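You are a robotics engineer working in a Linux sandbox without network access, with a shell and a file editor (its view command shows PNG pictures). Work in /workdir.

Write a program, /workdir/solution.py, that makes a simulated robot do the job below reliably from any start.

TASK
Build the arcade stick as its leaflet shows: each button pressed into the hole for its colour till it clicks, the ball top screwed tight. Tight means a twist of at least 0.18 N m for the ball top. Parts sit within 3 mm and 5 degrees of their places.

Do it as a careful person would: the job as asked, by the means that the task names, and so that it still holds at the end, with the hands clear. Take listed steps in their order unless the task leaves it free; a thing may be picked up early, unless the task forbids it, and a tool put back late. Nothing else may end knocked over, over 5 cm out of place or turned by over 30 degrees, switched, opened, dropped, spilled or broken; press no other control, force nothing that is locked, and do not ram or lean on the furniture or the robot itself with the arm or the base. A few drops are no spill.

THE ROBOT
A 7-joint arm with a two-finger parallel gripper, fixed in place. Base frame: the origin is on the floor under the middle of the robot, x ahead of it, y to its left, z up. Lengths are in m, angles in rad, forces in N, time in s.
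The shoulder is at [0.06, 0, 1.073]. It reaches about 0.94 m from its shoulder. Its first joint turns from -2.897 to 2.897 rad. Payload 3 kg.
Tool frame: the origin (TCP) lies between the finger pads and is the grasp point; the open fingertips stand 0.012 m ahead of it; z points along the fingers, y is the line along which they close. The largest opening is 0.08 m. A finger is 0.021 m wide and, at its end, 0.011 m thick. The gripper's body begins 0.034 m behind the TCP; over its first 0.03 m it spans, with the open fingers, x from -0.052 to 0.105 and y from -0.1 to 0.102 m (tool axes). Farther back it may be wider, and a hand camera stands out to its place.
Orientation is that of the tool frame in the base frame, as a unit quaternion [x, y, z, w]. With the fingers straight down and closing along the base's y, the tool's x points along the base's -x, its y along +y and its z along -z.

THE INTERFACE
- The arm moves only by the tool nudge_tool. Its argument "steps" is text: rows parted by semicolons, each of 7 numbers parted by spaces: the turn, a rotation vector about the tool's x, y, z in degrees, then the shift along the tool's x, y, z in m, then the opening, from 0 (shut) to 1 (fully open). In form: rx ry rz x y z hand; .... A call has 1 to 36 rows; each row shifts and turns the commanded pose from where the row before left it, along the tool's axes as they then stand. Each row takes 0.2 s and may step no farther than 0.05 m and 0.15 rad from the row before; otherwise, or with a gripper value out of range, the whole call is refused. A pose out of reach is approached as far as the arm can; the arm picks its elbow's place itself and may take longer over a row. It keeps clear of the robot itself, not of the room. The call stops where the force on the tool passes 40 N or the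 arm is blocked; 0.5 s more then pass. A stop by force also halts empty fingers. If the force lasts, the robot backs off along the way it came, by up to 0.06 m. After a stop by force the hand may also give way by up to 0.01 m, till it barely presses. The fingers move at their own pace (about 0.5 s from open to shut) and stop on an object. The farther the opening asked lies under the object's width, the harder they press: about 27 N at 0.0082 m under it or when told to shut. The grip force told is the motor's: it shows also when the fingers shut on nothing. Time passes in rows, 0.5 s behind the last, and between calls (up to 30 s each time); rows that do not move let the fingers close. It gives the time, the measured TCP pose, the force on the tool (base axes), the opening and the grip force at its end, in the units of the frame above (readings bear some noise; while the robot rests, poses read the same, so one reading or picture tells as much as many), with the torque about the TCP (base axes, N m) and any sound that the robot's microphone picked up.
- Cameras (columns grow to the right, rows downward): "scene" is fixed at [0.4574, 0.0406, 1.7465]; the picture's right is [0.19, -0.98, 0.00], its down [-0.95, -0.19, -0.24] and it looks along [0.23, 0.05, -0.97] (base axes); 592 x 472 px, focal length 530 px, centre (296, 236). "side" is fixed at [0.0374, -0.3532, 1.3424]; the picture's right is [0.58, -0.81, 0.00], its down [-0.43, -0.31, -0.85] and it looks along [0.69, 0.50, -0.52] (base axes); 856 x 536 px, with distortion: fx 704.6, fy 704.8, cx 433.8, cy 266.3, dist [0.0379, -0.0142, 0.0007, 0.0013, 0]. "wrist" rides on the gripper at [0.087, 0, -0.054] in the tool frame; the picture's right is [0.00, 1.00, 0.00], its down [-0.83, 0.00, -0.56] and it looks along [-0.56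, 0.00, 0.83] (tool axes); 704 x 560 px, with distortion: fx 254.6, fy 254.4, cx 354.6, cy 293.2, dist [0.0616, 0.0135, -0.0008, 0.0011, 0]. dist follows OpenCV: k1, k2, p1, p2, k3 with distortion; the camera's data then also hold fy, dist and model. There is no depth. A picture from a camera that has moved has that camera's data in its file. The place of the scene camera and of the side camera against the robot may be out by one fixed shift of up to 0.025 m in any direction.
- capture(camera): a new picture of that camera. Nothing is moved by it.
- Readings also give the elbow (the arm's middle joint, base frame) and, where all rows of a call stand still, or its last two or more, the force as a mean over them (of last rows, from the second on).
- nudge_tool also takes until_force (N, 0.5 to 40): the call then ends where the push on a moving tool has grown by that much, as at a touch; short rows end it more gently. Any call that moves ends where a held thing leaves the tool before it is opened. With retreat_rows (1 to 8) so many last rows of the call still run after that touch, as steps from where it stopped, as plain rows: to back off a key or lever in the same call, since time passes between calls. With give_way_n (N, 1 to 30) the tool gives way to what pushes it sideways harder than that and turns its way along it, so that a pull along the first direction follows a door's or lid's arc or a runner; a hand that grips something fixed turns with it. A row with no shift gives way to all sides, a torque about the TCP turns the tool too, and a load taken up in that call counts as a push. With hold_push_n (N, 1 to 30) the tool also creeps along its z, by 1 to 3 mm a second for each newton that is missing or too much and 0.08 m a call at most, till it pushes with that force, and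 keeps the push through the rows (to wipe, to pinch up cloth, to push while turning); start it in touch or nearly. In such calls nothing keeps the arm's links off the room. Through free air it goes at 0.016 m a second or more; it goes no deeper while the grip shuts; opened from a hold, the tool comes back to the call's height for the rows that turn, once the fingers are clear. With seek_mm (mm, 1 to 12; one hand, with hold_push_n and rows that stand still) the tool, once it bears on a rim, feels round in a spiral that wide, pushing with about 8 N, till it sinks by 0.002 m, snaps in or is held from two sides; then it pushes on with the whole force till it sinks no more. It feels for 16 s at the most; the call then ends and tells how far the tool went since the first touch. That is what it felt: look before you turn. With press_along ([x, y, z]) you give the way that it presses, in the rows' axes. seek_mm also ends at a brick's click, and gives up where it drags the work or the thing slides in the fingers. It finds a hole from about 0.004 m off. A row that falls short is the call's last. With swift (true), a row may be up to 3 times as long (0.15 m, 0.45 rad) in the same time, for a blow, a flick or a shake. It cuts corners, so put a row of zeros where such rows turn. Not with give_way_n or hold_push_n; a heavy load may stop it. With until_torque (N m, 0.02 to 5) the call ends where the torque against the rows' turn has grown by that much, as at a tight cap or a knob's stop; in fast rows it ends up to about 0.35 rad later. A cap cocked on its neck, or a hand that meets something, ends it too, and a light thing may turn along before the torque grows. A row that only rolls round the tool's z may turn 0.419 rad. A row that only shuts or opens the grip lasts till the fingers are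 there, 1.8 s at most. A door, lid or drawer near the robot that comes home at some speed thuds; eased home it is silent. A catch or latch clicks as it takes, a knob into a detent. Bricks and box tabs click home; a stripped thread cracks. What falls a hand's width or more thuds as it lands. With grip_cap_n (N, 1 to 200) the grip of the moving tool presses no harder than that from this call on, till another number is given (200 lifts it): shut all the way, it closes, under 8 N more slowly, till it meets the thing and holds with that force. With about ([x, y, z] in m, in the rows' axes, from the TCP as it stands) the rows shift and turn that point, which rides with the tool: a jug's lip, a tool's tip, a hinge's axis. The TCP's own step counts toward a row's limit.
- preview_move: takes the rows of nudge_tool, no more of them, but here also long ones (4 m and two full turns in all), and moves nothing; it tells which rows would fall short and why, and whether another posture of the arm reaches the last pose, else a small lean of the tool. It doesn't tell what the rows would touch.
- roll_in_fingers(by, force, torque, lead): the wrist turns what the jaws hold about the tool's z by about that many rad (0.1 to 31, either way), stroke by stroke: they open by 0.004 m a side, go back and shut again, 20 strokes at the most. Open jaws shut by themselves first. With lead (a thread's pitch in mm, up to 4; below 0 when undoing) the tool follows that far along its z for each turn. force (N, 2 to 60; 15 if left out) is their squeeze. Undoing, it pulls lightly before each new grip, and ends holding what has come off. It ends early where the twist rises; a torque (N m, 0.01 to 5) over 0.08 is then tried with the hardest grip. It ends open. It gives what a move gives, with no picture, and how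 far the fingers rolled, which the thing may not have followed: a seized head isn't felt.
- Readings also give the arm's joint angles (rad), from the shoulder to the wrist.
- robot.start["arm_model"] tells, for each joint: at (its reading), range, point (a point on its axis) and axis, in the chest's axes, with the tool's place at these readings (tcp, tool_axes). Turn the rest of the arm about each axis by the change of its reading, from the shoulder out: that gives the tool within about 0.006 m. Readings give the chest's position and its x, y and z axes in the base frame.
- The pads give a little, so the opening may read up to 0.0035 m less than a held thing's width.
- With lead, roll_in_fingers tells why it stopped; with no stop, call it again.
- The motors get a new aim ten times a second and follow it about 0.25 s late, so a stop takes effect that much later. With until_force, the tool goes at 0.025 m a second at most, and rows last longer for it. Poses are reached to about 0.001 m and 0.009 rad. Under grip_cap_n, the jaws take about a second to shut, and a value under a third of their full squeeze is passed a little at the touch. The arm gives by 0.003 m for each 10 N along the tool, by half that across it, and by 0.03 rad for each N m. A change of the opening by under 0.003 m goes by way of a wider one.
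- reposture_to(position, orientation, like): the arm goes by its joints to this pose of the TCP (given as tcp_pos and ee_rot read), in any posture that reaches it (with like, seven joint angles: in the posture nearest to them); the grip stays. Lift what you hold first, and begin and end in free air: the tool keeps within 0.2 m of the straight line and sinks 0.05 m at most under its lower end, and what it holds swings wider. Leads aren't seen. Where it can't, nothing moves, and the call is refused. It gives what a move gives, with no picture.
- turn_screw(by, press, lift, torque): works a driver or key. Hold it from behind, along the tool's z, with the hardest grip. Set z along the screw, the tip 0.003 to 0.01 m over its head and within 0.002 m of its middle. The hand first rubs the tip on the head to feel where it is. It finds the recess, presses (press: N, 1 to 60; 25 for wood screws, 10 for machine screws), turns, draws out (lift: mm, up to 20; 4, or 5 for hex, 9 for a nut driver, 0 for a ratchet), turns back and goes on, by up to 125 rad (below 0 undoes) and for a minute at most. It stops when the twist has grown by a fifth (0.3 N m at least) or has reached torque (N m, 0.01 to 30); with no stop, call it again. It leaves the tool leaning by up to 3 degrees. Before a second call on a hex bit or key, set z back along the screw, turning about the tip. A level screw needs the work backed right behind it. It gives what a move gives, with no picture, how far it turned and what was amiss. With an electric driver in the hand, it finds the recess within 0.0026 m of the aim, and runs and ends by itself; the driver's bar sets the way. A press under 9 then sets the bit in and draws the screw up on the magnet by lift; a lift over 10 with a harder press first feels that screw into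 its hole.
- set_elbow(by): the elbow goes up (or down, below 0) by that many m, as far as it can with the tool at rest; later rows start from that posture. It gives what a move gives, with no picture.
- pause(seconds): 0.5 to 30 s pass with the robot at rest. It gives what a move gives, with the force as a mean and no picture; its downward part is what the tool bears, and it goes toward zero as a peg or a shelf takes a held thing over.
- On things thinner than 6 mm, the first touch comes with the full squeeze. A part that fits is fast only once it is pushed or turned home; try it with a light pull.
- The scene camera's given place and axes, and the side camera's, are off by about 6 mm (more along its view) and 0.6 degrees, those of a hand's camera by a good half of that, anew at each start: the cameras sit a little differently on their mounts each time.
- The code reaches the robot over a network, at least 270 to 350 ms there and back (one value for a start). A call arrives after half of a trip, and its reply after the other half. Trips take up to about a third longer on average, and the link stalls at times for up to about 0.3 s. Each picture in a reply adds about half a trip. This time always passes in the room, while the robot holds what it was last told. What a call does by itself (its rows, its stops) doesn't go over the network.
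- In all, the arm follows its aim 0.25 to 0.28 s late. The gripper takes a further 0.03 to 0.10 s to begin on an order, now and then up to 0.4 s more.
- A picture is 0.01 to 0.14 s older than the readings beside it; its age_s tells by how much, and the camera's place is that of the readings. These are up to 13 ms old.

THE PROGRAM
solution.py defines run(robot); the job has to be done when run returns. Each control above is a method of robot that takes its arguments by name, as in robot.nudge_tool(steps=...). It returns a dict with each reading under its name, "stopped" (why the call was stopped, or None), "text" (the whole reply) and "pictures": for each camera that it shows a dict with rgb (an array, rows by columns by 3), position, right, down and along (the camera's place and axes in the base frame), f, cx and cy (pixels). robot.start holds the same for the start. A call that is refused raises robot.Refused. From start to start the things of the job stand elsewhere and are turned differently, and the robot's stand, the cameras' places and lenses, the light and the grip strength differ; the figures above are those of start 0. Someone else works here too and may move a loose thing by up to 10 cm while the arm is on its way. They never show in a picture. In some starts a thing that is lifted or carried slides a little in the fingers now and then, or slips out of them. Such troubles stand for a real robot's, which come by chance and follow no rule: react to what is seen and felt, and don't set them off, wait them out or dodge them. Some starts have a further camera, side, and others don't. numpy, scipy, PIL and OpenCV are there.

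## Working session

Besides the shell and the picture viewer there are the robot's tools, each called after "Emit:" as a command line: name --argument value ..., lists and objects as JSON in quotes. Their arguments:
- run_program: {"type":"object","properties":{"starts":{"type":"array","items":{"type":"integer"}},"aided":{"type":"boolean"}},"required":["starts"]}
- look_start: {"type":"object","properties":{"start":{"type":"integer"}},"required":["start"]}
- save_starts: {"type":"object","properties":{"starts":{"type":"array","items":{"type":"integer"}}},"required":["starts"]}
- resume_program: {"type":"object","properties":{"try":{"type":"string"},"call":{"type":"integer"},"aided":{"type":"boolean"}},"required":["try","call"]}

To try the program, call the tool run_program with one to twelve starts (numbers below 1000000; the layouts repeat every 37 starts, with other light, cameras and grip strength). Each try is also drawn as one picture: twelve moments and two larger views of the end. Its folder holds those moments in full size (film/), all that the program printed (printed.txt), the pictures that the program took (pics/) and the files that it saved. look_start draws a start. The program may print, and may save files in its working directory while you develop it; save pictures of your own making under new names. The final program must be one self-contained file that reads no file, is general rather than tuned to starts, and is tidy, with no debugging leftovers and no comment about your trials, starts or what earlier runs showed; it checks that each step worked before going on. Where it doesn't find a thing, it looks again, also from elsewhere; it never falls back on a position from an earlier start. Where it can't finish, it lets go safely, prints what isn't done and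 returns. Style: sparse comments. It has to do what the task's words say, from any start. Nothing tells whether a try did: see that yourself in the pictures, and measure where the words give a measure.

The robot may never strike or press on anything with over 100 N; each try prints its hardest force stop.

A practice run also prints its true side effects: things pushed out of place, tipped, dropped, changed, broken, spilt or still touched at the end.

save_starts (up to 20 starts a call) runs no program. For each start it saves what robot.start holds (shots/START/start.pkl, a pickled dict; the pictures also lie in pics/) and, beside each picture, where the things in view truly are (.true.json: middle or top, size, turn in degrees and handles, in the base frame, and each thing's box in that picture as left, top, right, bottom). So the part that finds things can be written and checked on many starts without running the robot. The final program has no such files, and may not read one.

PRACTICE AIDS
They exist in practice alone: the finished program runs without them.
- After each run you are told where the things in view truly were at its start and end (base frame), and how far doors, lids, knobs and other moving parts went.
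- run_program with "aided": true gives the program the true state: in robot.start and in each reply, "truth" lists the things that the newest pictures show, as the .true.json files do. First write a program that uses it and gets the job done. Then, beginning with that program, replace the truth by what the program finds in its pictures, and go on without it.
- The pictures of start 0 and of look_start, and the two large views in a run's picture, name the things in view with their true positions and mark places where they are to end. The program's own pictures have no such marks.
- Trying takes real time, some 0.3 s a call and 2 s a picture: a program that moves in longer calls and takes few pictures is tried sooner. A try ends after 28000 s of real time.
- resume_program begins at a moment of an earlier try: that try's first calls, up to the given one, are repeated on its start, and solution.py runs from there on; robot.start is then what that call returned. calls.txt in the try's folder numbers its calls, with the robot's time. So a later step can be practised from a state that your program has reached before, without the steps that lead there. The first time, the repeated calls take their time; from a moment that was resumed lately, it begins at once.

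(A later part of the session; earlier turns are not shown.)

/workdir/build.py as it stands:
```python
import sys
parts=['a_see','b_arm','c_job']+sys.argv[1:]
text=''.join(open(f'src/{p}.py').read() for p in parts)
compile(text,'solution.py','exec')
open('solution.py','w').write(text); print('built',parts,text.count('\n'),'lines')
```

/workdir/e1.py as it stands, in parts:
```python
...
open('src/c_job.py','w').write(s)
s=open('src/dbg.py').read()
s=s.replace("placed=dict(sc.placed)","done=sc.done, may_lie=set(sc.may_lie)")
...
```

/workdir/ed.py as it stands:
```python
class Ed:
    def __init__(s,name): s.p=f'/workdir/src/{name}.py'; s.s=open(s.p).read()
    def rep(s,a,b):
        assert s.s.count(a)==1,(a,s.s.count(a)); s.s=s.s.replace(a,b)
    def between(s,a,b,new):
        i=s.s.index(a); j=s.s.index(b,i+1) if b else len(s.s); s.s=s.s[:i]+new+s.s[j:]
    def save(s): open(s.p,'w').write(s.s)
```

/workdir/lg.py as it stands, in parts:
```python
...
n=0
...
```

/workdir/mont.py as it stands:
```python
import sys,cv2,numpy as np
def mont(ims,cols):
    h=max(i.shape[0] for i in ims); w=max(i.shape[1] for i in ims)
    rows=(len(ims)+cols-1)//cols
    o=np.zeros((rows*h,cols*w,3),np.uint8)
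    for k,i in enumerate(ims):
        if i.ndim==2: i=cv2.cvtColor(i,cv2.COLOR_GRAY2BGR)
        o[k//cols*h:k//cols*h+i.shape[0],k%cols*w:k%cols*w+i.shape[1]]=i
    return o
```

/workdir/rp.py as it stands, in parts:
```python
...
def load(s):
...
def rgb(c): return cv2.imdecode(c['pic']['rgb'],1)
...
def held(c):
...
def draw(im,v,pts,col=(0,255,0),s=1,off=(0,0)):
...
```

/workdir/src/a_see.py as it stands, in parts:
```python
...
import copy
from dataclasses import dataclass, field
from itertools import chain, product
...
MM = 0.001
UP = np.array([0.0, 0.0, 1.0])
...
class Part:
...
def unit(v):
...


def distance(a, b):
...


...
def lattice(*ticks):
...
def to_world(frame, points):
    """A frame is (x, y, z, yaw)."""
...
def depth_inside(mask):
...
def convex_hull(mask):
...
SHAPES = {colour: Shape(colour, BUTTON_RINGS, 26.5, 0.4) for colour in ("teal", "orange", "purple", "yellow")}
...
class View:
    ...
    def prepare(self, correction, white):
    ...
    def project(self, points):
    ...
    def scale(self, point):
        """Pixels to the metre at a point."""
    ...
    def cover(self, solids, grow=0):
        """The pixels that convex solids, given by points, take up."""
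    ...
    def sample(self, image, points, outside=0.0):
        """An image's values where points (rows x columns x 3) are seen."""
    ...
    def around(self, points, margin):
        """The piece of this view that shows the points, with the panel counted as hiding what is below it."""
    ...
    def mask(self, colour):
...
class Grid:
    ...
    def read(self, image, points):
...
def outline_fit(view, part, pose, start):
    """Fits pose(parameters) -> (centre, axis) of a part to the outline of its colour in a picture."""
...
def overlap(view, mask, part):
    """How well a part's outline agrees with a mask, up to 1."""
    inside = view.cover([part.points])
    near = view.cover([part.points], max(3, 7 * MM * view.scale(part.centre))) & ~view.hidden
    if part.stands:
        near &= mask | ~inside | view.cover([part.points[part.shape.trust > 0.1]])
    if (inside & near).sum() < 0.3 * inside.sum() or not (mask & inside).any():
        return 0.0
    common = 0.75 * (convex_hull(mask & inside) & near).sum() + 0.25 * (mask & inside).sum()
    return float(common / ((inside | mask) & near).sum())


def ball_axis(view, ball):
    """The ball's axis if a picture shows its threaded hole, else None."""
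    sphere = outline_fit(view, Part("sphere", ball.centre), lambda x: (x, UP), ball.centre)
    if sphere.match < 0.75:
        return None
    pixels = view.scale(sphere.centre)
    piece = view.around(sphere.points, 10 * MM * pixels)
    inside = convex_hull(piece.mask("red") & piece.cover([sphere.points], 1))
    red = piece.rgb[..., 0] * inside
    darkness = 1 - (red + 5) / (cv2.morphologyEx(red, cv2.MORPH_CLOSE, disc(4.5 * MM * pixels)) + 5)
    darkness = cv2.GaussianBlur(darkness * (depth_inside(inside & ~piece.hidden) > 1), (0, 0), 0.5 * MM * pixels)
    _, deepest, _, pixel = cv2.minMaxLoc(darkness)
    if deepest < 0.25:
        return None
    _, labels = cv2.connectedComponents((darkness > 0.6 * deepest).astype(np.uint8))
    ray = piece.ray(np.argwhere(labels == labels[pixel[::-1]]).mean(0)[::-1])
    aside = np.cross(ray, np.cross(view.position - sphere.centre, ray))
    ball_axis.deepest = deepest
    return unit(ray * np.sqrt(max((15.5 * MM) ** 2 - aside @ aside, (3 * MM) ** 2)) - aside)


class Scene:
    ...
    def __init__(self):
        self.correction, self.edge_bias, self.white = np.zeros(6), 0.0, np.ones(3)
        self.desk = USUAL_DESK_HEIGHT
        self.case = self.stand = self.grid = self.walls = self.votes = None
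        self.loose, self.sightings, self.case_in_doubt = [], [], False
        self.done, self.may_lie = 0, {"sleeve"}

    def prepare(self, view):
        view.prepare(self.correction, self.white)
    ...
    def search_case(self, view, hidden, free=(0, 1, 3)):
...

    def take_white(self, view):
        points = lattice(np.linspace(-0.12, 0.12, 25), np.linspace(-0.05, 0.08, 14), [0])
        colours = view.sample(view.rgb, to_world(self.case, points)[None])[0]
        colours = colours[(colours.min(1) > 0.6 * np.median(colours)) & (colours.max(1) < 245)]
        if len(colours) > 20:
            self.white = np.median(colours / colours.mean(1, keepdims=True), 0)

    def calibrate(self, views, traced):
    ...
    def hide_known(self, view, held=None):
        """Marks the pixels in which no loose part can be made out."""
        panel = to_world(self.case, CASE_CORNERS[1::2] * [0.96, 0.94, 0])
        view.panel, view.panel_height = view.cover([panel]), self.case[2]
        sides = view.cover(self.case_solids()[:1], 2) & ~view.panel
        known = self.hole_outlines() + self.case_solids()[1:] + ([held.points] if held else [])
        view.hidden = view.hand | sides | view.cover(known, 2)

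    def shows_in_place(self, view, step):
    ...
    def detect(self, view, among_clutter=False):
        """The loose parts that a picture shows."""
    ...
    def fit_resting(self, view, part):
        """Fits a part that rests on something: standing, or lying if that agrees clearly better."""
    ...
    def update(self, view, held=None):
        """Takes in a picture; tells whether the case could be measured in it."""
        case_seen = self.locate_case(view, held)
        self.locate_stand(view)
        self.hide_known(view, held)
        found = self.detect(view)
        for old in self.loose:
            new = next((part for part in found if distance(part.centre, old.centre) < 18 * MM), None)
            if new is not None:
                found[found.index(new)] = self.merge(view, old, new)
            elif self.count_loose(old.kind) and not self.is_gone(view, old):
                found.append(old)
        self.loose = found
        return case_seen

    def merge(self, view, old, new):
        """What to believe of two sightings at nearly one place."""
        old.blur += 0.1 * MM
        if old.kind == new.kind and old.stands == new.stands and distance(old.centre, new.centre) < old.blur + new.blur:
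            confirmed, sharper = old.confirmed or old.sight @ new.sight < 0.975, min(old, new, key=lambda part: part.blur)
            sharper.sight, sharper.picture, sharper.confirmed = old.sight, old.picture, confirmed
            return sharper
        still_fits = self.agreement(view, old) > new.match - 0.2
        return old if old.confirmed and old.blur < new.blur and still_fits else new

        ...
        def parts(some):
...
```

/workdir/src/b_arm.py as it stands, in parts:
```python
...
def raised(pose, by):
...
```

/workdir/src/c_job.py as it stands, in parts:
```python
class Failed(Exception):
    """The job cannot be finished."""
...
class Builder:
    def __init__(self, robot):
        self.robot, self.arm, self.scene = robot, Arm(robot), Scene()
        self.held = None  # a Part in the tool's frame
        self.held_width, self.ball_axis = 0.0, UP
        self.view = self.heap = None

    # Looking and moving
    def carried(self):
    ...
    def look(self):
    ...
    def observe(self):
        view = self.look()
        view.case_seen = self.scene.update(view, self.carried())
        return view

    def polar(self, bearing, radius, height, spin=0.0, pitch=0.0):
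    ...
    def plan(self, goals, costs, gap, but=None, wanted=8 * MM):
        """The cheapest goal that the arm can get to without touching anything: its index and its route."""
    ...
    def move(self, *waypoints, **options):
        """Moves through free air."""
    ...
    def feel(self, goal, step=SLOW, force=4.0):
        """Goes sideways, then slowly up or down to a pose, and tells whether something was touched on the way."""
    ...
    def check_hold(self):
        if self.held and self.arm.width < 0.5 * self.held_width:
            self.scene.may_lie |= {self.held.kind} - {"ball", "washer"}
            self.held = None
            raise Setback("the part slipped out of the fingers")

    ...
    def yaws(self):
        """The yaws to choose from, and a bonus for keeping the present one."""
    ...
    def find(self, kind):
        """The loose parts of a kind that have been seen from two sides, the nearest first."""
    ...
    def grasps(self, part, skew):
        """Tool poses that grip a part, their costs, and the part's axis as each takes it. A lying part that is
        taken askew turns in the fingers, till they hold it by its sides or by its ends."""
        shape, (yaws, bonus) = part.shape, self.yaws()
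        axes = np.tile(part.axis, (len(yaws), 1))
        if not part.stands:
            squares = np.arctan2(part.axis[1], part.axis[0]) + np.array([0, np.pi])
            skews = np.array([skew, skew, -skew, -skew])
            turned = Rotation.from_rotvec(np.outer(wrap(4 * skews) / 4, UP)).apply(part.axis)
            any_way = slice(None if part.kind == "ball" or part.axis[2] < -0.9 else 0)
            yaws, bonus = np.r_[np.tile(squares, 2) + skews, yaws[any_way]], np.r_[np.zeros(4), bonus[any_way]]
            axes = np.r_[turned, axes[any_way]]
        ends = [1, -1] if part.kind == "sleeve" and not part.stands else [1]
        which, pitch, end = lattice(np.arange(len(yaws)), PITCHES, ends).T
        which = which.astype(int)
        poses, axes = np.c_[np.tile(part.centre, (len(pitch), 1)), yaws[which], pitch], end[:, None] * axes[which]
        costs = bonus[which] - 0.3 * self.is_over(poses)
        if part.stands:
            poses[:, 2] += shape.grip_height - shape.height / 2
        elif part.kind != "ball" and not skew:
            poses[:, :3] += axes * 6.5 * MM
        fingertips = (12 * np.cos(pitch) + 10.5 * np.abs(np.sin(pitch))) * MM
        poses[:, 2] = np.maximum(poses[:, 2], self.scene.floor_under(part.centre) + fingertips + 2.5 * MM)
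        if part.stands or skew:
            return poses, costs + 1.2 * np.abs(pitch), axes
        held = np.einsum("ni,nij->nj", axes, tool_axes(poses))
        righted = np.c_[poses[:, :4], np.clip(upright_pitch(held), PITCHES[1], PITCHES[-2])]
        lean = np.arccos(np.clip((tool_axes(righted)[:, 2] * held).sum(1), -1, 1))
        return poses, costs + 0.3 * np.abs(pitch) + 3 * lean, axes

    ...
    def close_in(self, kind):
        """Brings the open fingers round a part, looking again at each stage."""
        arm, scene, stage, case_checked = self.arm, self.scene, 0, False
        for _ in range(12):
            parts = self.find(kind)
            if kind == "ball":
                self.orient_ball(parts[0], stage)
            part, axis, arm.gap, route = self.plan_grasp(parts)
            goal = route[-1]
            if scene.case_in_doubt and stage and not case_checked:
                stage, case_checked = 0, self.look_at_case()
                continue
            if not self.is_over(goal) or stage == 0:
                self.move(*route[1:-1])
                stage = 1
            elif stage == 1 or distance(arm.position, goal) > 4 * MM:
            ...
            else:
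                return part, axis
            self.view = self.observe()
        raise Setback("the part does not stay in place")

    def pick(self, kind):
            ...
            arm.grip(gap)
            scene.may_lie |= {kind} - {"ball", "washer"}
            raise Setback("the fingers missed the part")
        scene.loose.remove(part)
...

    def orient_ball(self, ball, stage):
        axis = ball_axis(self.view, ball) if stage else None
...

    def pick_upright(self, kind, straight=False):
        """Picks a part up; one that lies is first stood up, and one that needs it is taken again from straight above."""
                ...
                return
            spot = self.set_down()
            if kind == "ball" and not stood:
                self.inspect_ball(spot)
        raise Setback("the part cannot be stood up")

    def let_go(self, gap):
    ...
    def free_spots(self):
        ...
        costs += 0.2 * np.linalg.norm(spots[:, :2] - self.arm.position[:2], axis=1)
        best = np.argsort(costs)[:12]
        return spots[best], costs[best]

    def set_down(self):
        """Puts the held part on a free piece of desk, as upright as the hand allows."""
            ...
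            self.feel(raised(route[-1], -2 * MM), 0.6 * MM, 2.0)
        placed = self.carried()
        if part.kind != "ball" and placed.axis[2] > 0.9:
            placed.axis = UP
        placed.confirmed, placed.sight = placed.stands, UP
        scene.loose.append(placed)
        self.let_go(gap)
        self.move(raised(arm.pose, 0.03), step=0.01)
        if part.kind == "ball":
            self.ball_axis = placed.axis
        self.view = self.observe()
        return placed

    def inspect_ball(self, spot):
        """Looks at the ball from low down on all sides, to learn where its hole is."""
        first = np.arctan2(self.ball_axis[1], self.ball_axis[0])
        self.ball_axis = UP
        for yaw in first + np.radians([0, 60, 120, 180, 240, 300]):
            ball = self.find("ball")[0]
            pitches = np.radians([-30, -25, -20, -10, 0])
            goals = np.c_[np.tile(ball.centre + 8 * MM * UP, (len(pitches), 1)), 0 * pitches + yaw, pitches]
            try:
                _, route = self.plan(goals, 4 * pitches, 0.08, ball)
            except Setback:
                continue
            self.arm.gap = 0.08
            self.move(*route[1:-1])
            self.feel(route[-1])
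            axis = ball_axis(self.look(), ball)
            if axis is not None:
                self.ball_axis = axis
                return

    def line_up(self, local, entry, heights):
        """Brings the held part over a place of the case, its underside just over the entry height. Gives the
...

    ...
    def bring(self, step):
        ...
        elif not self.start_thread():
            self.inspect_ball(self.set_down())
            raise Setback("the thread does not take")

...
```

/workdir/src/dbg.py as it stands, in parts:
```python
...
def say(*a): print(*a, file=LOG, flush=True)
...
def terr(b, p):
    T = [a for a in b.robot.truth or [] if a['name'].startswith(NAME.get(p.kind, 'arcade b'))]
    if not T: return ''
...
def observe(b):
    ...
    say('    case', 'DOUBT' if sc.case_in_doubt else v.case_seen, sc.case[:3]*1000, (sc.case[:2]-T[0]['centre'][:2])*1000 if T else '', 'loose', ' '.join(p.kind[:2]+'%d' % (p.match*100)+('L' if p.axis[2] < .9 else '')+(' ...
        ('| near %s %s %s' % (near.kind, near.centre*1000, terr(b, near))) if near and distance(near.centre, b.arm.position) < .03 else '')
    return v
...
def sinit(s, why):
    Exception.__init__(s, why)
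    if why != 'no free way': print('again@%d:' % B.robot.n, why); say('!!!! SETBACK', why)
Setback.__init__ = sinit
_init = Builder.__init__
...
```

```bash
cd /workdir; python - <<'E'
from ed import *
e=Ed('a_see')
e.between('def ball_axis','    red = piece.rgb','''def ball_hole(view, ball, others):
    """How clearly a picture shows the ball's threaded hole, and the ball's axis if that is the hole."""
    pixels = view.scale(ball.centre)
    piece = view.around(ball.points, 16 * MM * pixels)
    covered = piece.hidden | piece.cover([part.points for part in others])
    sphere = outline_fit(view, Part("sphere", ball.centre), lambda x: (x, UP), ball.centre)
    if pixels < 850 or sphere.match < 0.75 or covered[piece.cover([sphere.points])].any():
        return 0.0, UP
    inside = convex_hull(piece.mask("red") & piece.cover([sphere.points], 1))
''')
e.rep("(depth_inside(inside & ~piece.hidden) > 1)","(depth_inside(inside) > 1)")
e.rep('''    if deepest < 0.25:
        return None
''','')
e.rep("darkness > 0.6 * deepest","darkness >= 0.6 * deepest")
e.rep('''    ball_axis.deepest = deepest
    return unit(''','''    return deepest, unit(''')
e.rep('''        self.done, self.may_lie = 0, {"sleeve"}
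''','''        self.done, self.may_lie = 0, {"sleeve"}
        self.ball_axis, self.ball_evidence = UP, 0.33
''')
e.rep('''        found = self.detect(view)
        for old in self.loose:''','''        found = self.detect(view)
        for ball in [part for part in found if part.kind == "ball"]:
            self.follow_ball(view, ball)
        for old in self.loose:''')
e.rep('''    def merge(self''','''    def follow_ball(self, view, ball):
        evidence, axis = ball_hole(view, ball, [part for part in self.loose if part.kind != "ball"])
        if evidence > self.ball_evidence:
            self.ball_axis, self.ball_evidence = axis, evidence

    def merge(self''')
e.rep('''    def take_white(self, view):
        points = lattice(np.linspace(-0.12, 0.12, 25), np.linspace(-0.05, 0.08, 14), [0])
        colours = view.sample(view.rgb, to_world(self.case, points)[None])[0]
''','''    def take_white(self, view):
        """Takes the light's colour from the panel, or from the grey hand before the case is found."""
        colours = view.rgb[depth_inside(view.hand) > 6]
        if self.case is not None:
            points = lattice(np.linspace(-0.12, 0.12, 25), np.linspace(-0.05, 0.08, 14), [0])
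            colours = view.sample(view.rgb, to_world(self.case, points)[None])[0]
''')
e.save()
e=Ed('c_job')
e.rep('''        self.held_width, self.ball_axis = 0.0, UP
        self.view = self.heap = None
''','''        self.held_width, self.heap, self.false_starts = 0.0, None, 0
''')
e.rep('''            view = self.look()
            case, share, _ = scene.search_case(view, view.hand, (0, 1, 2, 3))
''','''            view = self.look()
            scene.take_white(view)
            case, share, _ = scene.search_case(scene.prepare(view), view.hand, (0, 1, 2, 3))
''')
e.rep('''        shape, (yaws, bonus) = part.shape, self.yaws()
        axes = np''','''        shape, (yaws, bonus) = part.shape, self.yaws()
        if part.kind == "ball":
            part = replace(part, axis=self.scene.ball_axis)
        axes = np''')
e.rep('''            if kind == "ball":
                self.orient_ball(parts[0], stage)
''','')
e.rep('''                return part, axis
            self.view = self.observe()''','''                return part, axis
            self.observe()''')
e.between('    def orient_ball','    def pick_upright','')
e.rep('''            spot = self.set_down()
            if kind == "ball" and not stood:
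                self.inspect_ball(spot)
''','''            self.set_down()
            if kind == "ball" and self.scene.ball_axis[2] < 1:
                self.inspect_ball()
''')
e.rep('''        best = np.argsort(costs)[:12]
        return spots[best], costs[best]
''','''        best = []
        for i in np.argsort(costs):
            if len(best) < 8 and all(distance(spots[i], spots[other]) > 0.045 for other in best):
                best.append(i)
        return spots[best], costs[best]
''')
e.between('''        placed = self.carried()''','    def line_up','''        placed = self.carried()
        placed.axis = UP if placed.axis[2] > 0.9 else placed.axis
        if part.kind == "ball":
            scene.ball_axis, scene.ball_evidence, placed.axis = placed.axis, 0.3, UP
        placed.confirmed, placed.sight = placed.stands, UP
        scene.loose.append(placed)
        self.let_go(gap)
        self.move(raised(arm.pose, 0.03), step=0.01)
        self.observe()

    def inspect_ball(self):
        """Looks at the ball from low down, on one side after another, till its hole shows clearly."""
        scene, pitches = self.scene, np.radians([-30, -25, -20, -10, 0])
        for yaw in np.arctan2(scene.ball_axis[1], scene.ball_axis[0]) + np.radians([0, 60, 120, 180, 240, 300]):
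            if scene.ball_evidence > 0.4:
                break
            ball = self.find("ball")[0]
            goals = np.c_[np.tile(ball.centre + 8 * MM * UP, (len(pitches), 1)), 0 * pitches + yaw, pitches]
            try:
                _, route = self.plan(goals, 4 * pitches, 0.08, ball)
            except Setback:
                continue
            self.arm.gap = 0.08
            self.move(*route[1:-1])
            self.observe()
            if any(part.kind == "ball" and distance(part.centre, ball.centre) < 8 * MM for part in scene.loose):
                self.feel(route[-1])
                view = self.look()
                view.hidden = view.hand
                scene.follow_ball(view, ball)

''')
e.rep('''            self.inspect_ball(self.set_down())
''','''            self.set_down()
            self.false_starts += 1
            self.scene.ball_evidence = 0.25 / self.false_starts  # a wrong guess, too, turns the hole into view
            self.inspect_ball()
''')
e.rep("                view.hidden = view.hand\n                scene.follow_ball(view, ball)","                scene.follow_ball(view, ball)")
e.rep("                view = self.look()\n                scene.follow_ball(view, ball)","                scene.follow_ball(self.look(), ball)")
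e.rep('''            self.scene.may_lie |= {self.held.kind} - {"ball", "washer"}
''','''            self.scene.lose(self.held.kind)
''')
e.rep('''            scene.may_lie |= {kind} - {"ball", "washer"}
''','''            scene.lose(kind)
''')
e.save()
e=Ed('a_see')
e.rep("import dataclass, field","import dataclass, field, replace")
e.rep('''    def follow_ball(self''','''    def lose(self, kind):
        """Notes that a part may have fallen any way up."""
        if kind == "ball":
            self.ball_axis, self.ball_evidence = UP, 0.33
        elif kind != "washer":
            self.may_lie.add(kind)

    def follow_ball(self''')
e.save()
E
grep -n "self.view\|ball_axis(" src/*.py; python lg.py 36 20 70 'loose' | cut -c1-200 | sed 's/case .*loose//' | head -30 | awk '{s="";for(i=1;i<=NF;i++) if($i ~ /^sl/) s=s" "$i; printf "%s;", s}'; python rp.py 36 11,15,20,26,27,28 0,0,704,560 3
```

```text
src/c_job.py:217:            view = near[best].sum() > 15 and self.view_from_above(target, spread + 0.07, spin)
src/c_job.py:236:                    self.view_from_above(part.centre, 0.2, (0, np.pi / 2, np.pi)[tries])
src/c_job.py:257:            view = self.view_from_above(self.scene.case[:3], height, 0.0)
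src/c_job.py:564:            view = self.view_from_above(to_world(self.scene.case, STEPS[step][1]), 0.19, spin)
;;;;;;;;;;;;; sl71?; sl71? sleeve; sl75L? sl71? sleeve; sl75L? sl71? sleeve; sl75L? sl71?; sl71?; sl71?; sl71 sleeve;
```

View /workdir/v/a.png

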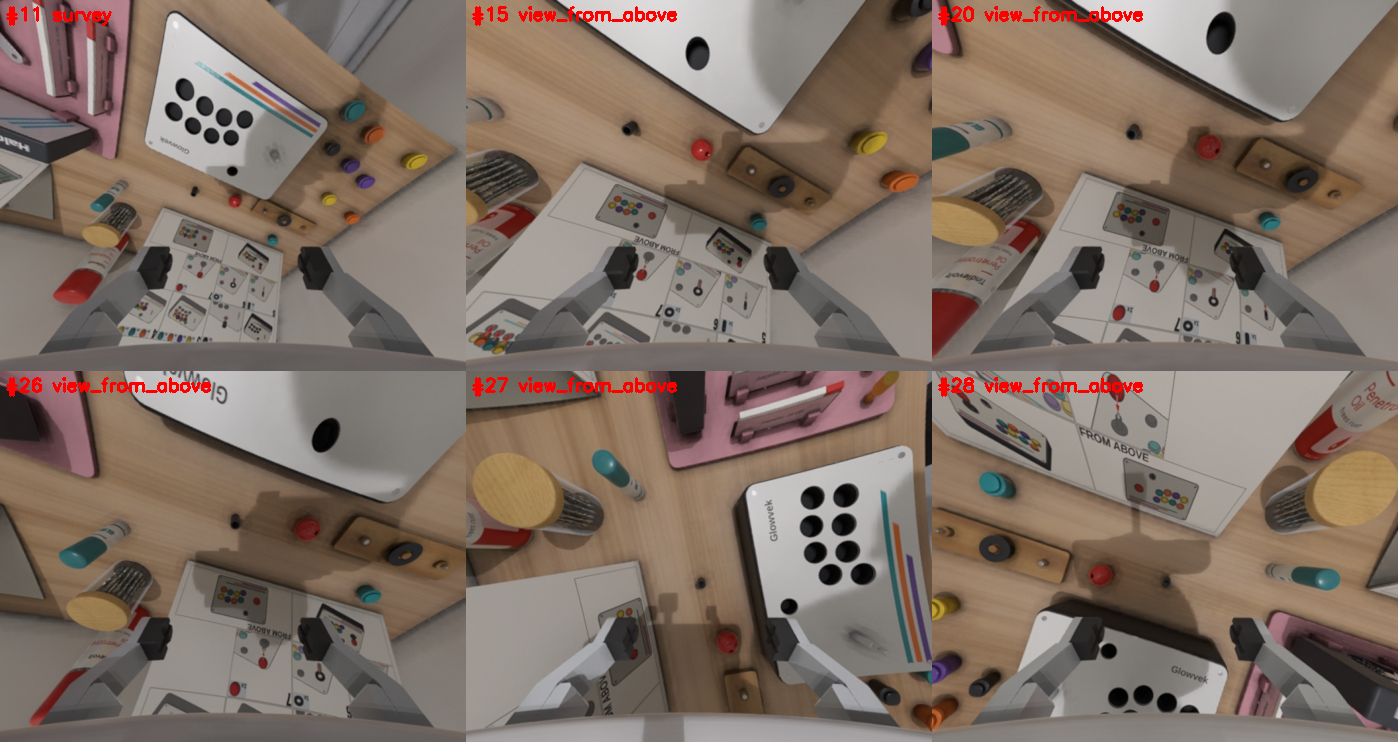

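```bash
cd /workdir; cat > sm.py <<'E'
"""sm.py kind START:i,j,.. ... crops with mask and fit"""
from rp import *
NAME = {'start':'small','sleeve':'shaft','washer':'dust','ball':'ball'}
kind=sys.argv[1]; ims=[]; ms=[]
for a in sys.argv[2:]:
    s,idx=a.split(':'); S=load(s)
    for i in map(int,idx.split(',')):
        c=S[i]; sc,v=view(c); sc.hide_known(v,held(c))
        T=[t for t in c['truth'] if t['name'].startswith(NAME.get(kind,'arcade b'))]
        if not T: continue
        ce=np.array(min(T,key=lambda t:distance(np.array(t['centre']),c['p']))['centre']); u=v.project(ce); r=int(v.scale(ce)*.035)
        p=sc.fit_resting(v,Part(kind,ce)); det=[q for q in sc.detect(v) if distance(q.centre,ce)<.015]
        cut=lambda im: cv2.resize(cv2.getRectSubPix(im,(2*r+1,2*r+1),tuple(map(float,np.round(u)))),(174,174),interpolation=cv2.INTER_NEAREST)
        im=cut(rgb(c)[...,::-1].copy()); m=cut(np.dstack([v.mask(SHAPES[kind].colour)*200]*3).astype(np.uint8)); draw(m,v,p.points,(0,255,0),174/(2*r+1),np.round(u)-r)
        cv2.putText(m,'%s#%d %.2f%s %s'%(s[-3:],i,p.match,'' if p.stands else 'L',det[0].kind[:2] if det else '-'),(2,12),0,.45,(0,255,255),1); ims.append(im); ms.append(m)
rows=[]
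for k in range(0,len(ims),8): rows+=(ims[k:k+8]+[0*ims[0]]*8)[:8]+(ms[k:k+8]+[0*ims[0]]*8)[:8]
cv2.imwrite('v/a.png',mont(rows,8))
E
python sm.py sleeve 36:11,15,20,24,26,27,28,32 28:12,13,14 10:12,13,15 15:12,14
```

```text
(no output)
```

View /workdir/v/a.png

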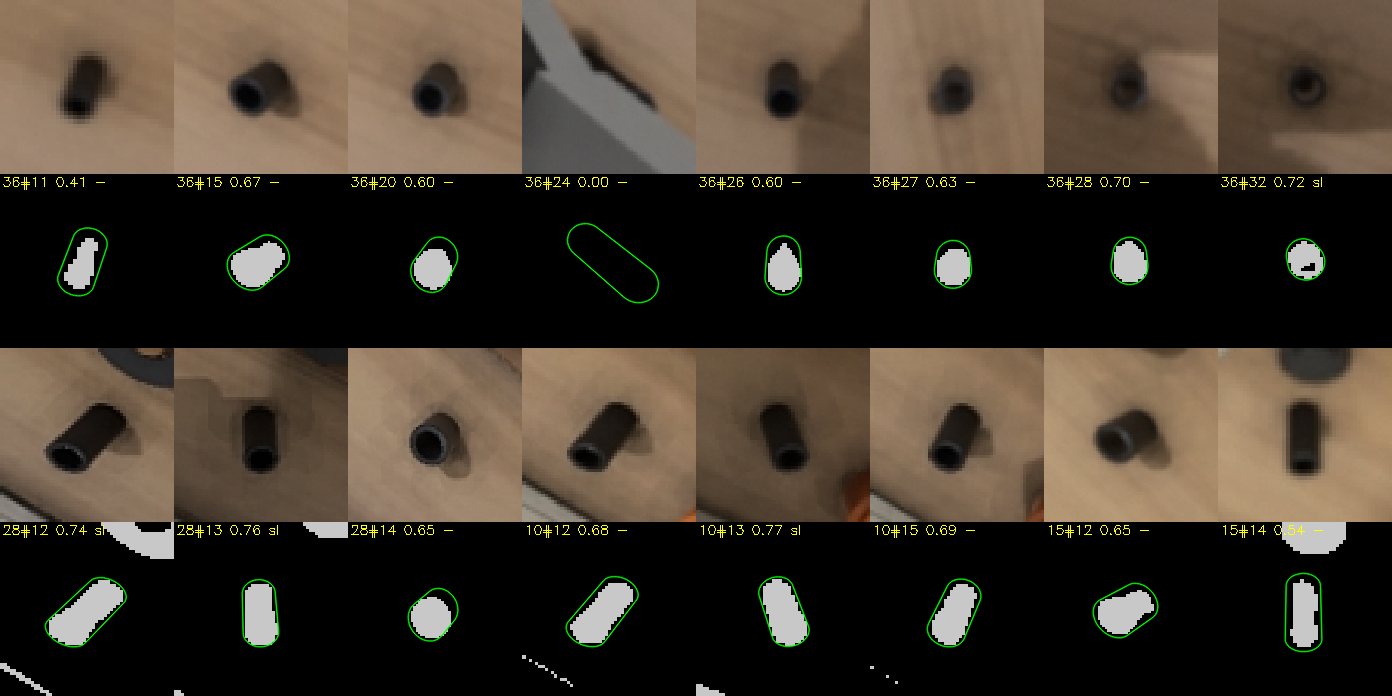

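```bash
cd /workdir; python - <<'E'
from ed import *
e=Ed('a_see')
e.rep('''    if part.stands:
        near &= mask''','''    near &= mask | ~inside | (depth_inside(inside) > 1)
    if part.stands:
        near &= mask''')
e.save()
E
cat ev.py; python sm.py sleeve 36:11,15,20,24,26,27,28,32 28:12,13,14 10:12,13,15 15:12,14
```

```text
from d11 import *
import collections, multiprocessing as mp
RUNS='91,109,93,101,86,104,94,76,80,95,46,51,54'
def one(r):
    out=[]; S=load(r)
    for i,c in enumerate(S):
        if c['who'][0] in ('find_case','calibrate') or (i>40 and i%3 and c['who'][0]!='pick'): continue
        sc,v=view(c)
        if c['who'][0]=='survey':
            m=view(S[14])[0]
            for k in ('to_mat','to_tall','to_sheet','past_sheet_edge','off_desk','walls','grid'): setattr(sc,k,getattr(m,k))
        sc.locate_case(v,held(c)); sc.locate_stand(v); sc.hide_known(v,held(c)); F=sc.detect(v)
        T=[a for a in c['truth'] if a['name'].startswith(('arcade b','small','shaft','dust','ball'))]
        tg=target(c) if c['who'][0]=='pick' else None; h=c['p'][2]-.753
        st=lambda a: ('hover' if h>.07 else 'low' if h>.025 else 'grip') if a is tg else 'other'
        used=set()
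        for p in F:
            a=min([a for a in T if a['name'].startswith(NAME.get(p.kind,'arcade b'))],key=lambda a:distance(p.centre,np.array(a['centre'])),default=None)
            ok=a and distance(p.centre,np.array(a['centre']))<.015
            if ok: used.add(id(a))
            out.append(dict(r=r,i=i,kind=p.kind,res=('ok' if p.stands==(a['tilt']<45) or p.kind=='ball' else 'pose') if ok else 'false',st=st(a) if ok else 'other',match=p.match,centre=p.centre,axis=p.axis,err=distance(p.centre,np.array(a['centre'])) if ok else 0))
        for a in T:
            p=np.array(a['centre'])
            if id(a) in used or p[2]>.77: continue
            k=next((k for k,n in NAME.items() if a['name'].startswith(n)),'teal'); part=Part(k,p)
            if sc.shown(v,part)>.9 and v.scale(p)>700 and unit(v.position-p)[2]>.6: out.append(dict(r=r,i=i,kind=k,res='miss',st=st(a),match=0,centre=p,axis=UP,err=0))
    return out
if __name__=='__main__':
    if sys.argv[1]=='run':
        O=sum(mp.Pool(2).map(one,(sys.argv[2] if len(sys.argv)>2 else RUNS).split(',')),[]); pickle.dump(O,open('v/ev.pkl','wb'))
        g=lambda o:o['kind'] if o['kind'] in NAME else 'button'
        for k in ('button',*NAME):
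            for st in ('hover','low','other'):
                o=[x for x in O if g(x)==k and x['st']==st]; e=np.array([x['err'] for x in o if x['res']=='ok'] or [0])*1000
                print(k,st,dict(collections.Counter(x['res'] for x in o)),'err',np.percentile(e,[50,90,100]),'match',np.percentile([x['match']*100 for x in o if x['res']=='ok'] or [0],[0,10,50]).round())
    else:
        O=[o for o in pickle.load(open('v/ev.pkl','rb')) if eval(sys.argv[1],{},o)]; ims=[]; print(len(O)); cache={}
        for o in O[::max(1,len(O)//32)][:32]:
            if o['r'] not in cache: cache={o['r']:load(o['r'])}
            c=cache[o['r']][o['i']]; sc,v=view(c); sc.hide_known(v)
            try: ims.append(crop(c,v,o['kind'],dict(centre=o['centre'],tilt=90),Part(o['kind'],o['centre'],o['axis']),175,'%s#%d %s %s %d'%(o['r'],o['i'],o['kind'][:2],o['res'],o['match']*100)))
            except Exception: pass
        cv2.imwrite('v/a.png',mont(ims,8))
```

```bash
cd /workdir; python - <<'E'
s=open('src/dbg.py').read()
s=s.replace("say('!!!! SETBACK', why)\n","say('!!!! SETBACK', why); COUNT.append(why)\n    if len(COUNT) == LIMIT: COUNT.append(0); raise Failed('too many setbacks for practice')\nCOUNT, LIMIT = [], 6\n")
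s=s.replace("        ('| near %s %s %s'","        ('ball tilt %.0f az %.0f ev %.2f' % (np.degrees(np.arccos(sc.ball_axis[2])), np.degrees(np.arctan2(sc.ball_axis[1], sc.ball_axis[0])), sc.ball_evidence)) if sc.done == 11 else '',\n        ('| near %s %s %s'")
open('src/dbg.py','w').write(s)
E
python build.py dbg; nohup python ev.py run 36,10,28,15,109,93,86,95 > v/ev.txt 2>&1 &
```

```text
built ['a_see', 'b_arm', 'c_job', 'dbg'] 1692 lines
```

Emit:
run_program --starts '[10,35,36,15]' --aided true

```text
start 10: the program ran to its end; ended at 1843 s after 465 calls; force stops 0; side effects: none; picture: runs/025_start10/film.png
truly, at the start (base frame, m): arcade stick case middle [0.48, 0.249, 0.786], turned -94.0 degrees; shaft sleeve middle [0.74, 0.489, 0.754], turned -125.0 degrees; dust washer middle [0.662, 0.512, 0.763], turned -95.0 degrees; arcade button middle [0.532, 0.499, 0.753], turned 177.0 degrees; arcade button middle [0.461, 0.492, 0.753], turned 128.0 degrees; arcade button middle [0.58, 0.557, 0.753], turned 19.0 degrees; arcade button middle [0.482, 0.559, 0.753], turned 15.0 degrees; arcade button middle [0.548, 0.635, 0.753], turned -45.0 degrees; arcade button middle [0.744, 0.359, 0.753], turned 0.0 degrees; arcade button middle [0.385, 0.51, 0.753], turned 40.0 degrees; arcade button middle [0.749, 0.549, 0.753], turned -170.0 degrees; small start button middle [0.68, 0.223, 0.753], turned 87.0 degrees; ball top middle [0.56, 0.584, 0.757], turned -119.0 degrees
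truly, at the end (base frame, m): arcade stick case middle [0.478, 0.249, 0.786], turned -93.0 degrees; shaft sleeve middle [0.474, 0.334, 0.808], turned -125.0 degrees; dust washer middle [0.475, 0.335, 0.795], turned -95.0 degrees; arcade button middle [0.484, 0.247, 0.789], turned 167.0 degrees; arcade button middle [0.497, 0.213, 0.789], turned 33.0 degrees; arcade button middle [0.495, 0.177, 0.789], turned -2.0 degrees; arcade button middle [0.458, 0.222, 0.789], turned 15.0 degrees; arcade button middle [0.446, 0.256, 0.789], turned -116.0 degrees; arcade button middle [0.487, 0.141, 0.789], turned -67.0 degrees; arcade button middle [0.456, 0.186, 0.789], turned 42.0 degrees; arcade button middle [0.448, 0.15, 0.789], turned 108.0 degrees; small start button middle [0.546, 0.278, 0.789], turned 88.0 degrees; ball top middle [0.474, 0.334, 0.838], turned -128.0 degrees; peg stand middle [0.662, 0.517, 0.753], turned -95.0 degrees; thumb nut middle [0.425, 0.02, 0.762], turned -90.0 degrees; memory stick middle [0.548, 0.019, 0.769], turned -90.0 degrees
again@317: the thread does not take
again@371: the part slipped out of the fingers
again@424: the part slipped out of the fingers
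The arcade stick is built.
calls 465 pics 144 simt 1842.8 cpu 449

start 35: the program ran to its end; ended at 1067 s after 292 calls; force stops 3, the hardest at 40 N; side effects: none; picture: runs/025_start35/film.png
truly, at the start (base frame, m): arcade stick case middle [0.45, -0.136, 0.786], turned -137.0 degrees; shaft sleeve middle [0.642, -0.053, 0.747], turned 30.0 degrees; dust washer middle [0.736, -0.047, 0.763], turned -146.0 degrees; arcade button middle [0.667, -0.234, 0.753], turned 172.0 degrees; arcade button middle [0.486, 0.083, 0.753], turned -131.0 degrees; arcade button middle [0.79, 0.114, 0.753], turned 8.0 degrees; arcade button middle [0.66, 0.068, 0.753], turned 121.0 degrees; arcade button middle [0.554, 0.138, 0.753], turned 137.0 degrees; arcade button middle [0.754, -0.159, 0.753], turned 70.0 degrees; arcade button middle [0.604, -0.198, 0.753], turned -163.0 degrees; arcade button middle [0.89, 0.016, 0.753], turned -143.0 degrees; small start button middle [0.595, -0.027, 0.753], turned 118.0 degrees; ball top middle [0.697, 0.216, 0.756], turned 30.0 degrees; peg stand middle [0.741, -0.044, 0.753], turned -146.0 degrees; memory stick middle [0.33, -0.304, 0.769], turned -135.0 degrees; thumb nut middle [0.244, -0.216, 0.762], turned -135.0 degrees
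truly, at the end (base frame, m): arcade stick case middle [0.45, -0.136, 0.786], turned -137.0 degrees; shaft sleeve middle [0.642, -0.053, 0.747], turned 30.0 degrees; dust washer middle [0.736, -0.047, 0.763], turned -146.0 degrees; arcade button middle [0.39, -0.166, 0.789], turned 164.0 degrees; arcade button middle [0.438, -0.175, 0.789], turned -134.0 degrees; arcade button middle [0.431, -0.109, 0.789], turned 56.0 degrees; arcade button middle [0.416, -0.142, 0.789], turned 121.0 degrees; arcade button middle [0.412, -0.2, 0.789], turned 36.0 degrees; arcade button middle [0.381, -0.22, 0.789], turned 10.0 degrees; arcade button middle [0.453, -0.142, 0.789], turned -163.0 degrees; arcade button middle [0.36, -0.187, 0.789], turned -105.0 degrees; small start button middle [0.519, -0.163, 0.789], turned 118.0 degrees; ball top middle [0.697, 0.216, 0.756], turned 30.0 degrees; peg stand middle [0.741, -0.044, 0.753], turned -146.0 degrees; memory stick middle [0.33, -0.304, 0.769], turned -135.0 degrees; memory stick middle [0.295, -0.339, 0.769], turned -135.0 degrees
again@241: the part is out of reach
again@251: the part is out of reach
again@261: the part is out of reach
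again@271: the part is out of reach
again@281: the part is out of reach
again@291: the part is out of reach
Stopped: too many setbacks for practice.
Not done: sleeve, washer, ball
calls 292 pics 90 simt 1066.6 cpu 268

start 36: the program ran to its end; ended at 1573 s after 384 calls; force stops 2, the hardest at 40 N; side effects: none; picture: runs/025_start36/film.png
truly, at the start (base frame, m): arcade stick case middle [0.471, -0.123, 0.786], turned -135.0 degrees; shaft sleeve middle [0.587, -0.263, 0.754], turned -146.0 degrees; dust washer middle [0.749, -0.057, 0.763], turned -136.0 degrees; arcade button middle [0.831, -0.103, 0.753], turned 4.0 degrees; arcade button middle [0.565, 0.14, 0.753], turned -5.0 degrees; arcade button middle [0.624, 0.106, 0.753], turned -21.0 degrees; arcade button middle [0.709, 0.063, 0.753], turned 67.0 degrees; arcade button middle [0.679, 0.141, 0.753], turned -156.0 degrees; arcade button middle [0.652, 0.226, 0.753], turned 16.0 degrees; arcade button middle [0.506, 0.099, 0.753], turned -48.0 degrees; arcade button middle [0.795, 0.122, 0.753], turned -172.0 degrees; small start button middle [0.571, 0.068, 0.753], turned 148.0 degrees; ball top middle [0.646, -0.172, 0.756], turned 165.0 degrees; memory stick middle [0.33, -0.304, 0.769], turned -135.0 degrees; graphics card middle [0.348, -0.459, 0.805], turned -135.0 degrees; memory stick middle [0.295, -0.339, 0.769], turned -135.0 degrees
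truly, at the end (base frame, m): arcade stick case middle [0.471, -0.123, 0.786], turned -134.0 degrees; shaft sleeve middle [0.525, -0.056, 0.808], turned -147.0 degrees; dust washer middle [0.525, -0.056, 0.795], turned -136.0 degrees; arcade button middle [0.412, -0.155, 0.789], turned 4.0 degrees; arcade button middle [0.46, -0.162, 0.789], turned -86.0 degrees; arcade button middle [0.435, -0.188, 0.789], turned -123.0 degrees; arcade button middle [0.406, -0.209, 0.789], turned 67.0 degrees; arcade button middle [0.451, -0.096, 0.789], turned 166.0 degrees; arcade button middle [0.437, -0.13, 0.789], turned 21.0 degrees; arcade button middle [0.474, -0.128, 0.789], turned -47.0 degrees; arcade button middle [0.383, -0.177, 0.789], turned 52.0 degrees; small start button middle [0.54, -0.146, 0.789], turned 147.0 degrees; ball top middle [0.525, -0.056, 0.838], turned -81.0 degrees; peg stand middle [0.753, -0.054, 0.753], turned -136.0 degrees; memory stick middle [0.33, -0.304, 0.769], turned -135.0 degrees; thumb nut middle [0.244, -0.216, 0.762], turned -135.0 degrees
again@329: the fingers met something
The arcade stick is built.
calls 384 pics 110 simt 1572.1 cpu 357

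start 15: the program ran to its end; ended at 749 s after 204 calls; force stops 1, the hardest at 40 N; side effects: none; picture: runs/025_start15/film.png
truly, at the start (base frame, m): arcade stick case middle [0.442, 0.122, 0.786], turned -92.0 degrees; shaft sleeve middle [0.455, 0.335, 0.754], turned -176.0 degrees; dust washer middle [0.575, 0.4, 0.763], turned -96.0 degrees; arcade button middle [0.311, 0.436, 0.753], turned 175.0 degrees; arcade button middle [0.273, 0.549, 0.753], turned -175.0 degrees; arcade button middle [0.609, 0.268, 0.753], turned 92.0 degrees; arcade button middle [0.478, 0.428, 0.753], turned 56.0 degrees; arcade button middle [0.443, 0.492, 0.753], turned -1.0 degrees; arcade button middle [0.298, 0.362, 0.753], turned 123.0 degrees; arcade button middle [0.365, 0.469, 0.753], turned -179.0 degrees; arcade button middle [0.36, 0.344, 0.753], turned 34.0 degrees; small start button middle [0.416, 0.308, 0.753], turned 14.0 degrees; ball top middle [0.479, 0.489, 0.756], turned -10.0 degrees; peg stand middle [0.576, 0.405, 0.753], turned -96.0 degrees; leaflet middle [0.768, 0.259, 0.873], turned -87.0 degrees
truly, at the end (base frame, m): arcade stick case middle [0.442, 0.122, 0.786], turned -92.0 degrees; shaft sleeve middle [0.455, 0.335, 0.754], turned -176.0 degrees; dust washer middle [0.575, 0.4, 0.763], turned -96.0 degrees; arcade button middle [0.448, 0.12, 0.789], turned 176.0 degrees; arcade button middle [0.273, 0.549, 0.753], turned -175.0 degrees; arcade button middle [0.46, 0.05, 0.789], turned 17.0 degrees; arcade button middle [0.478, 0.428, 0.753], turned 56.0 degrees; arcade button middle [0.443, 0.492, 0.753], turned -1.0 degrees; arcade button middle [0.453, 0.014, 0.789], turned 23.0 degrees; arcade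 button middle [0.365, 0.469, 0.753], turned -179.0 degrees; arcade button middle [0.461, 0.086, 0.789], turned 34.0 degrees; small start button middle [0.509, 0.152, 0.789], turned 14.0 degrees; ball top middle [0.479, 0.489, 0.756], turned -10.0 degrees; memory stick middle [0.448, -0.081, 0.769], turned -90.0 degrees; thumb nut middle [0.325, -0.08, 0.762], turned -90.0 degrees; thumb nut middle [0.325, -0.116, 0.762], turned -90.0 degrees
again@153: the part is out of reach
again@163: the part is out of reach
again@173: the part is out of reach
again@183: the part is out of reach
again@193: the part is out of reach
again@203: the part is out of reach
Stopped: too many setbacks for practice.
Not done: purple button, yellow button, teal button, orange button, sleeve, washer, ball
calls 204 pics 70 simt 748.8 cpu 217
```

```bash
cd /workdir; cat v/ev.txt; python lg.py 15 148 154 'NO PLAN|loose'|cut -c1-200; python lg.py 35 236 242 'NO PLAN|loose' | cut -c1-200;  python lg.py 36 300 345 'plan|SETB|tilt|TOUCH' | cut -c1-170 | sed 's/case [^b|]*//' | head -40
```

```text
button hover {'ok': 10} err [0.8 0.9 1. ] match [91. 94. 97.]
button low {'ok': 5, 'miss': 1} err [3.1 3.5 3.5] match [84. 84. 85.]
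button other {'ok': 994, 'false': 5, 'miss': 1} err [ 1.1  2.1 11.2] match [79. 91. 94.]
start hover {'ok': 4} err [0.6 0.8 0.8] match [93. 94. 95.]
start low {'ok': 3} err [1.1 1.3 1.3] match [96. 96. 97.]
start other {'ok': 120, 'false': 11} err [1.2 2.3 3.7] match [73. 87. 95.]
sleeve hover {'ok': 3} err [0.6 0.6 0.6] match [91. 91. 93.]
sleeve low {'ok': 3} err [0.6 1.  1. ] match [98. 99. 99.]
sleeve other {'ok': 120, 'false': 9, 'miss': 5, 'pose': 4} err [0.7 1.7 4.8] match [70. 75. 83.]
washer hover {'ok': 4} err [0.7 0.8 0.9] match [91. 91. 93.]
washer low {'ok': 4} err [0.5 0.6 0.7] match [89. 89. 90.]
washer other {'ok': 120, 'miss': 1} err [0.9 1.6 3.7] match [81. 85. 90.]
ball hover {} err [0. 0. 0.] match [0. 0. 0.]
ball low {} err [0. 0. 0.] match [0. 0. 0.]
ball other {'ok': 301, 'false': 10} err [0.8 1.4 2.9] match [88. 97. 99.]
 NO PLAN [446.4 492.2 767.1] [ 77.3 534.7 539. 205.8 13.5 11.7 315.8 209.5 263.6 88.9] free 0
 NO PLAN [446.4 492.2 767.1] [ 77.3 534.7 539. 205.9 13.5 10.3 315.7 209.5 263.6 89. ] free 0
 NO PLAN [638.6 -47.4 758.8] [174.2 277. 331.8 192.8 1.5 43.8 62.1 -14.9 63.2 12.9] free 0
 NO PLAN [638.6 -47.4 758.8] [174.2 277. 331.8 193.3 1.5 43.8 62.1 -14.9 63.2 13.1] free 0
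 NO PLAN [641.8 -53. 758.8] [237.1 346. 327.8 127.6 1.5 51.9 131.2 30.5 107.1 -8.3] free 0
 NO PLAN [641.8 -53. 758.8] [237.1 346.6 327.8 127.6 1.5 52.2 131.3 30.6 107.5 -8.5] free 0
 NO PLAN [641.8 -53. 758.8] [184.7 287.3 350.6 193. 1.5 43.4 79.5 -12.2 83.5 6.6] free 0
 NO PLAN [641.8 -53. 758.8] [184.7 287.3 350.6 192.9 1.5 44.8 79.5 -12.2 83.5 6.8] free 0
 NO PLAN [641.8 -53. 758.8] [252.3 353.8 354. 141.7 1.5 58.9 134.9 36. 113.3 -5.5] free 0
 NO PLAN [641.8 -53. 758.8] [252.3 353.7 354. 141.7 1.5 58.9 134.8 36. 113.3 -5.1] free 0
 NO PLAN [641.8 -53. 758.8] [202.6 304.8 363.9 187.3 1.5 47.5 105.3 -3.2 100.4 3.5] free 0
 NO PLAN [641.8 -53. 758.8] [202.6 304.8 363.9 187.5 1.5 48.1 105.3 -3.2 101.4 3. ] free 0
 NO PLAN [641.8 -53. 758.8] [237.8 346.5 362.8 160.1 1.5 61.3 127.8 27.1 112.6 -3.5] free 0
 NO PLAN [641.8 -53. 758.8] [237.8 346.7 362.8 160.1 1.5 61. 128.1 27.7 112.6 -2.8] free 0
 | near ball [ 646.1 -171.2 756.5] err[0.1 0.8 0.5] tilt147
 plan [ 646.1 -171.2 758.1] spin 121 pitch -30 legs 4 gaps [99 99 99 13 1 99 28 7 99 11]
 plan [628.3 102.6 756.8] spin 140 pitch 30 legs 4 gaps [68 99 99 99 0 99 66 11 81 99]
305 LOOK #84 ['set_down', 'pick_upright'] cpu273 held ball err[-0.6 0.9 -0.9] tilt95
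 plan [631.1 104.3 756.8] spin 80 pitch 30 legs 4 gaps [39 99 99 99 0 99 99 52 99 99]
307 LOOK #85 ['set_down', 'pick_upright'] cpu280 held ball err[ 0.1 1.8 -1.2] tilt94
 plan [631.1 104.3 756.8] spin 80 pitch 30 legs 4 gaps [39 99 99 99 0 99 99 52 99 99]
310 feel<set_down t1195 rows 21 [631.1 105.3 756. ] F [-0.1, 0.8, 0.8] Mz -0.02 w32.6 ["TOUCH17
 | near ball [633.1 100.6 756.5] err[ 1.1 1.6 -0.5] tilt98
 plan [633.1 100.6 764.5] spin -119 pitch 0 legs 4 gaps [66 99 99 99 11 99 99 57 99 74]
 | near ball [633.1 100.6 756.5] err[ 1.1 1.6 -0.5] tilt98
 plan [633.1 100.6 758.4] spin -119 pitch 45 legs 4 gaps [99 99 99 99 1 99 69 10 83 48]
 | near ball [633.1 100.6 756.5] err[ 1.1 1.6 -0.5] tilt98
 plan [633.1 100.6 758.4] spin -119 pitch 45 legs 4 gaps [99 99 99 99 1 99 69 10 83 48]
 plan [ 470.5 -121.3 980. ] spin 0 pitch 0 legs 4 gaps [99 99 99 99 99 99 99 99 99 99]
 plan [633.1 100.6 758.2] spin -130 pitch 50 legs 4 gaps [99 99 99 99 1 99 70 12 85 49]
 | near ball [632.9 100.3 756.5] err[ 0.9 1.3 -0.5] tilt98
 plan [632.9 100.3 758.2] spin -130 pitch 50 legs 4 gaps [99 99 99 99 1 99 70 12 85 48]
 | near ball [633.1 100. 756.5] err[ 1.1 1. -0.5] tilt98
 plan [633.1 100. 758.2] spin -130 pitch 50 legs 4 gaps [99 99 99 99 1 99 70 12 85 48]
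329 feel<close_in t1274 rows 23 [631.7 100.1 760.7] F [-0.5, -0.4, 0.3] Mz -0.03 w45.5 ["TOUCH22
!!!! SETBACK the fingers met something
 | near ball [633.1 100. 756.5] err[ 1.1 1. -0.5] tilt98
 plan [ 471.4 -122.6 980. ] spin 0 pitch 0 legs 4 gaps [99 99 99 99 99 99 99 99 99 99]
 plan [525. -56.9 930. ] spin 0 pitch 0 legs 4 gaps [99 99 99 99 99 99 96 99 87 99]
 plan [524.8 -56.6 930. ] spin 60 pitch 30 legs 4 gaps [99 99 99 99 99 99 93 99 83 99]
 plan [525. -56.6 930. ] spin 180 pitch 30 legs 4 gaps [99 99 99 99 99 99 93 99 83 99]
 plan [633.1 100. 758.1] spin 65 pitch -30 legs 4 gaps [99 99 99 99 1 99 47 5 62 53]
 | near ball [633.5 101. 756.5] err[ 1.5 2. -0.5] tilt98
 plan [633.5 101. 758.1] spin 65 pitch -30 legs 4 gaps [99 99 99 99 1 99 48 6 63 54]
 | near ball [633.5 101. 756.5] err[ 1.5 2. -0.5] tilt98
 plan [633.5 101. 758.1] spin 65 pitch -30 legs 4 gaps [99 99 99 99 1 99 48 6 63 54]
```

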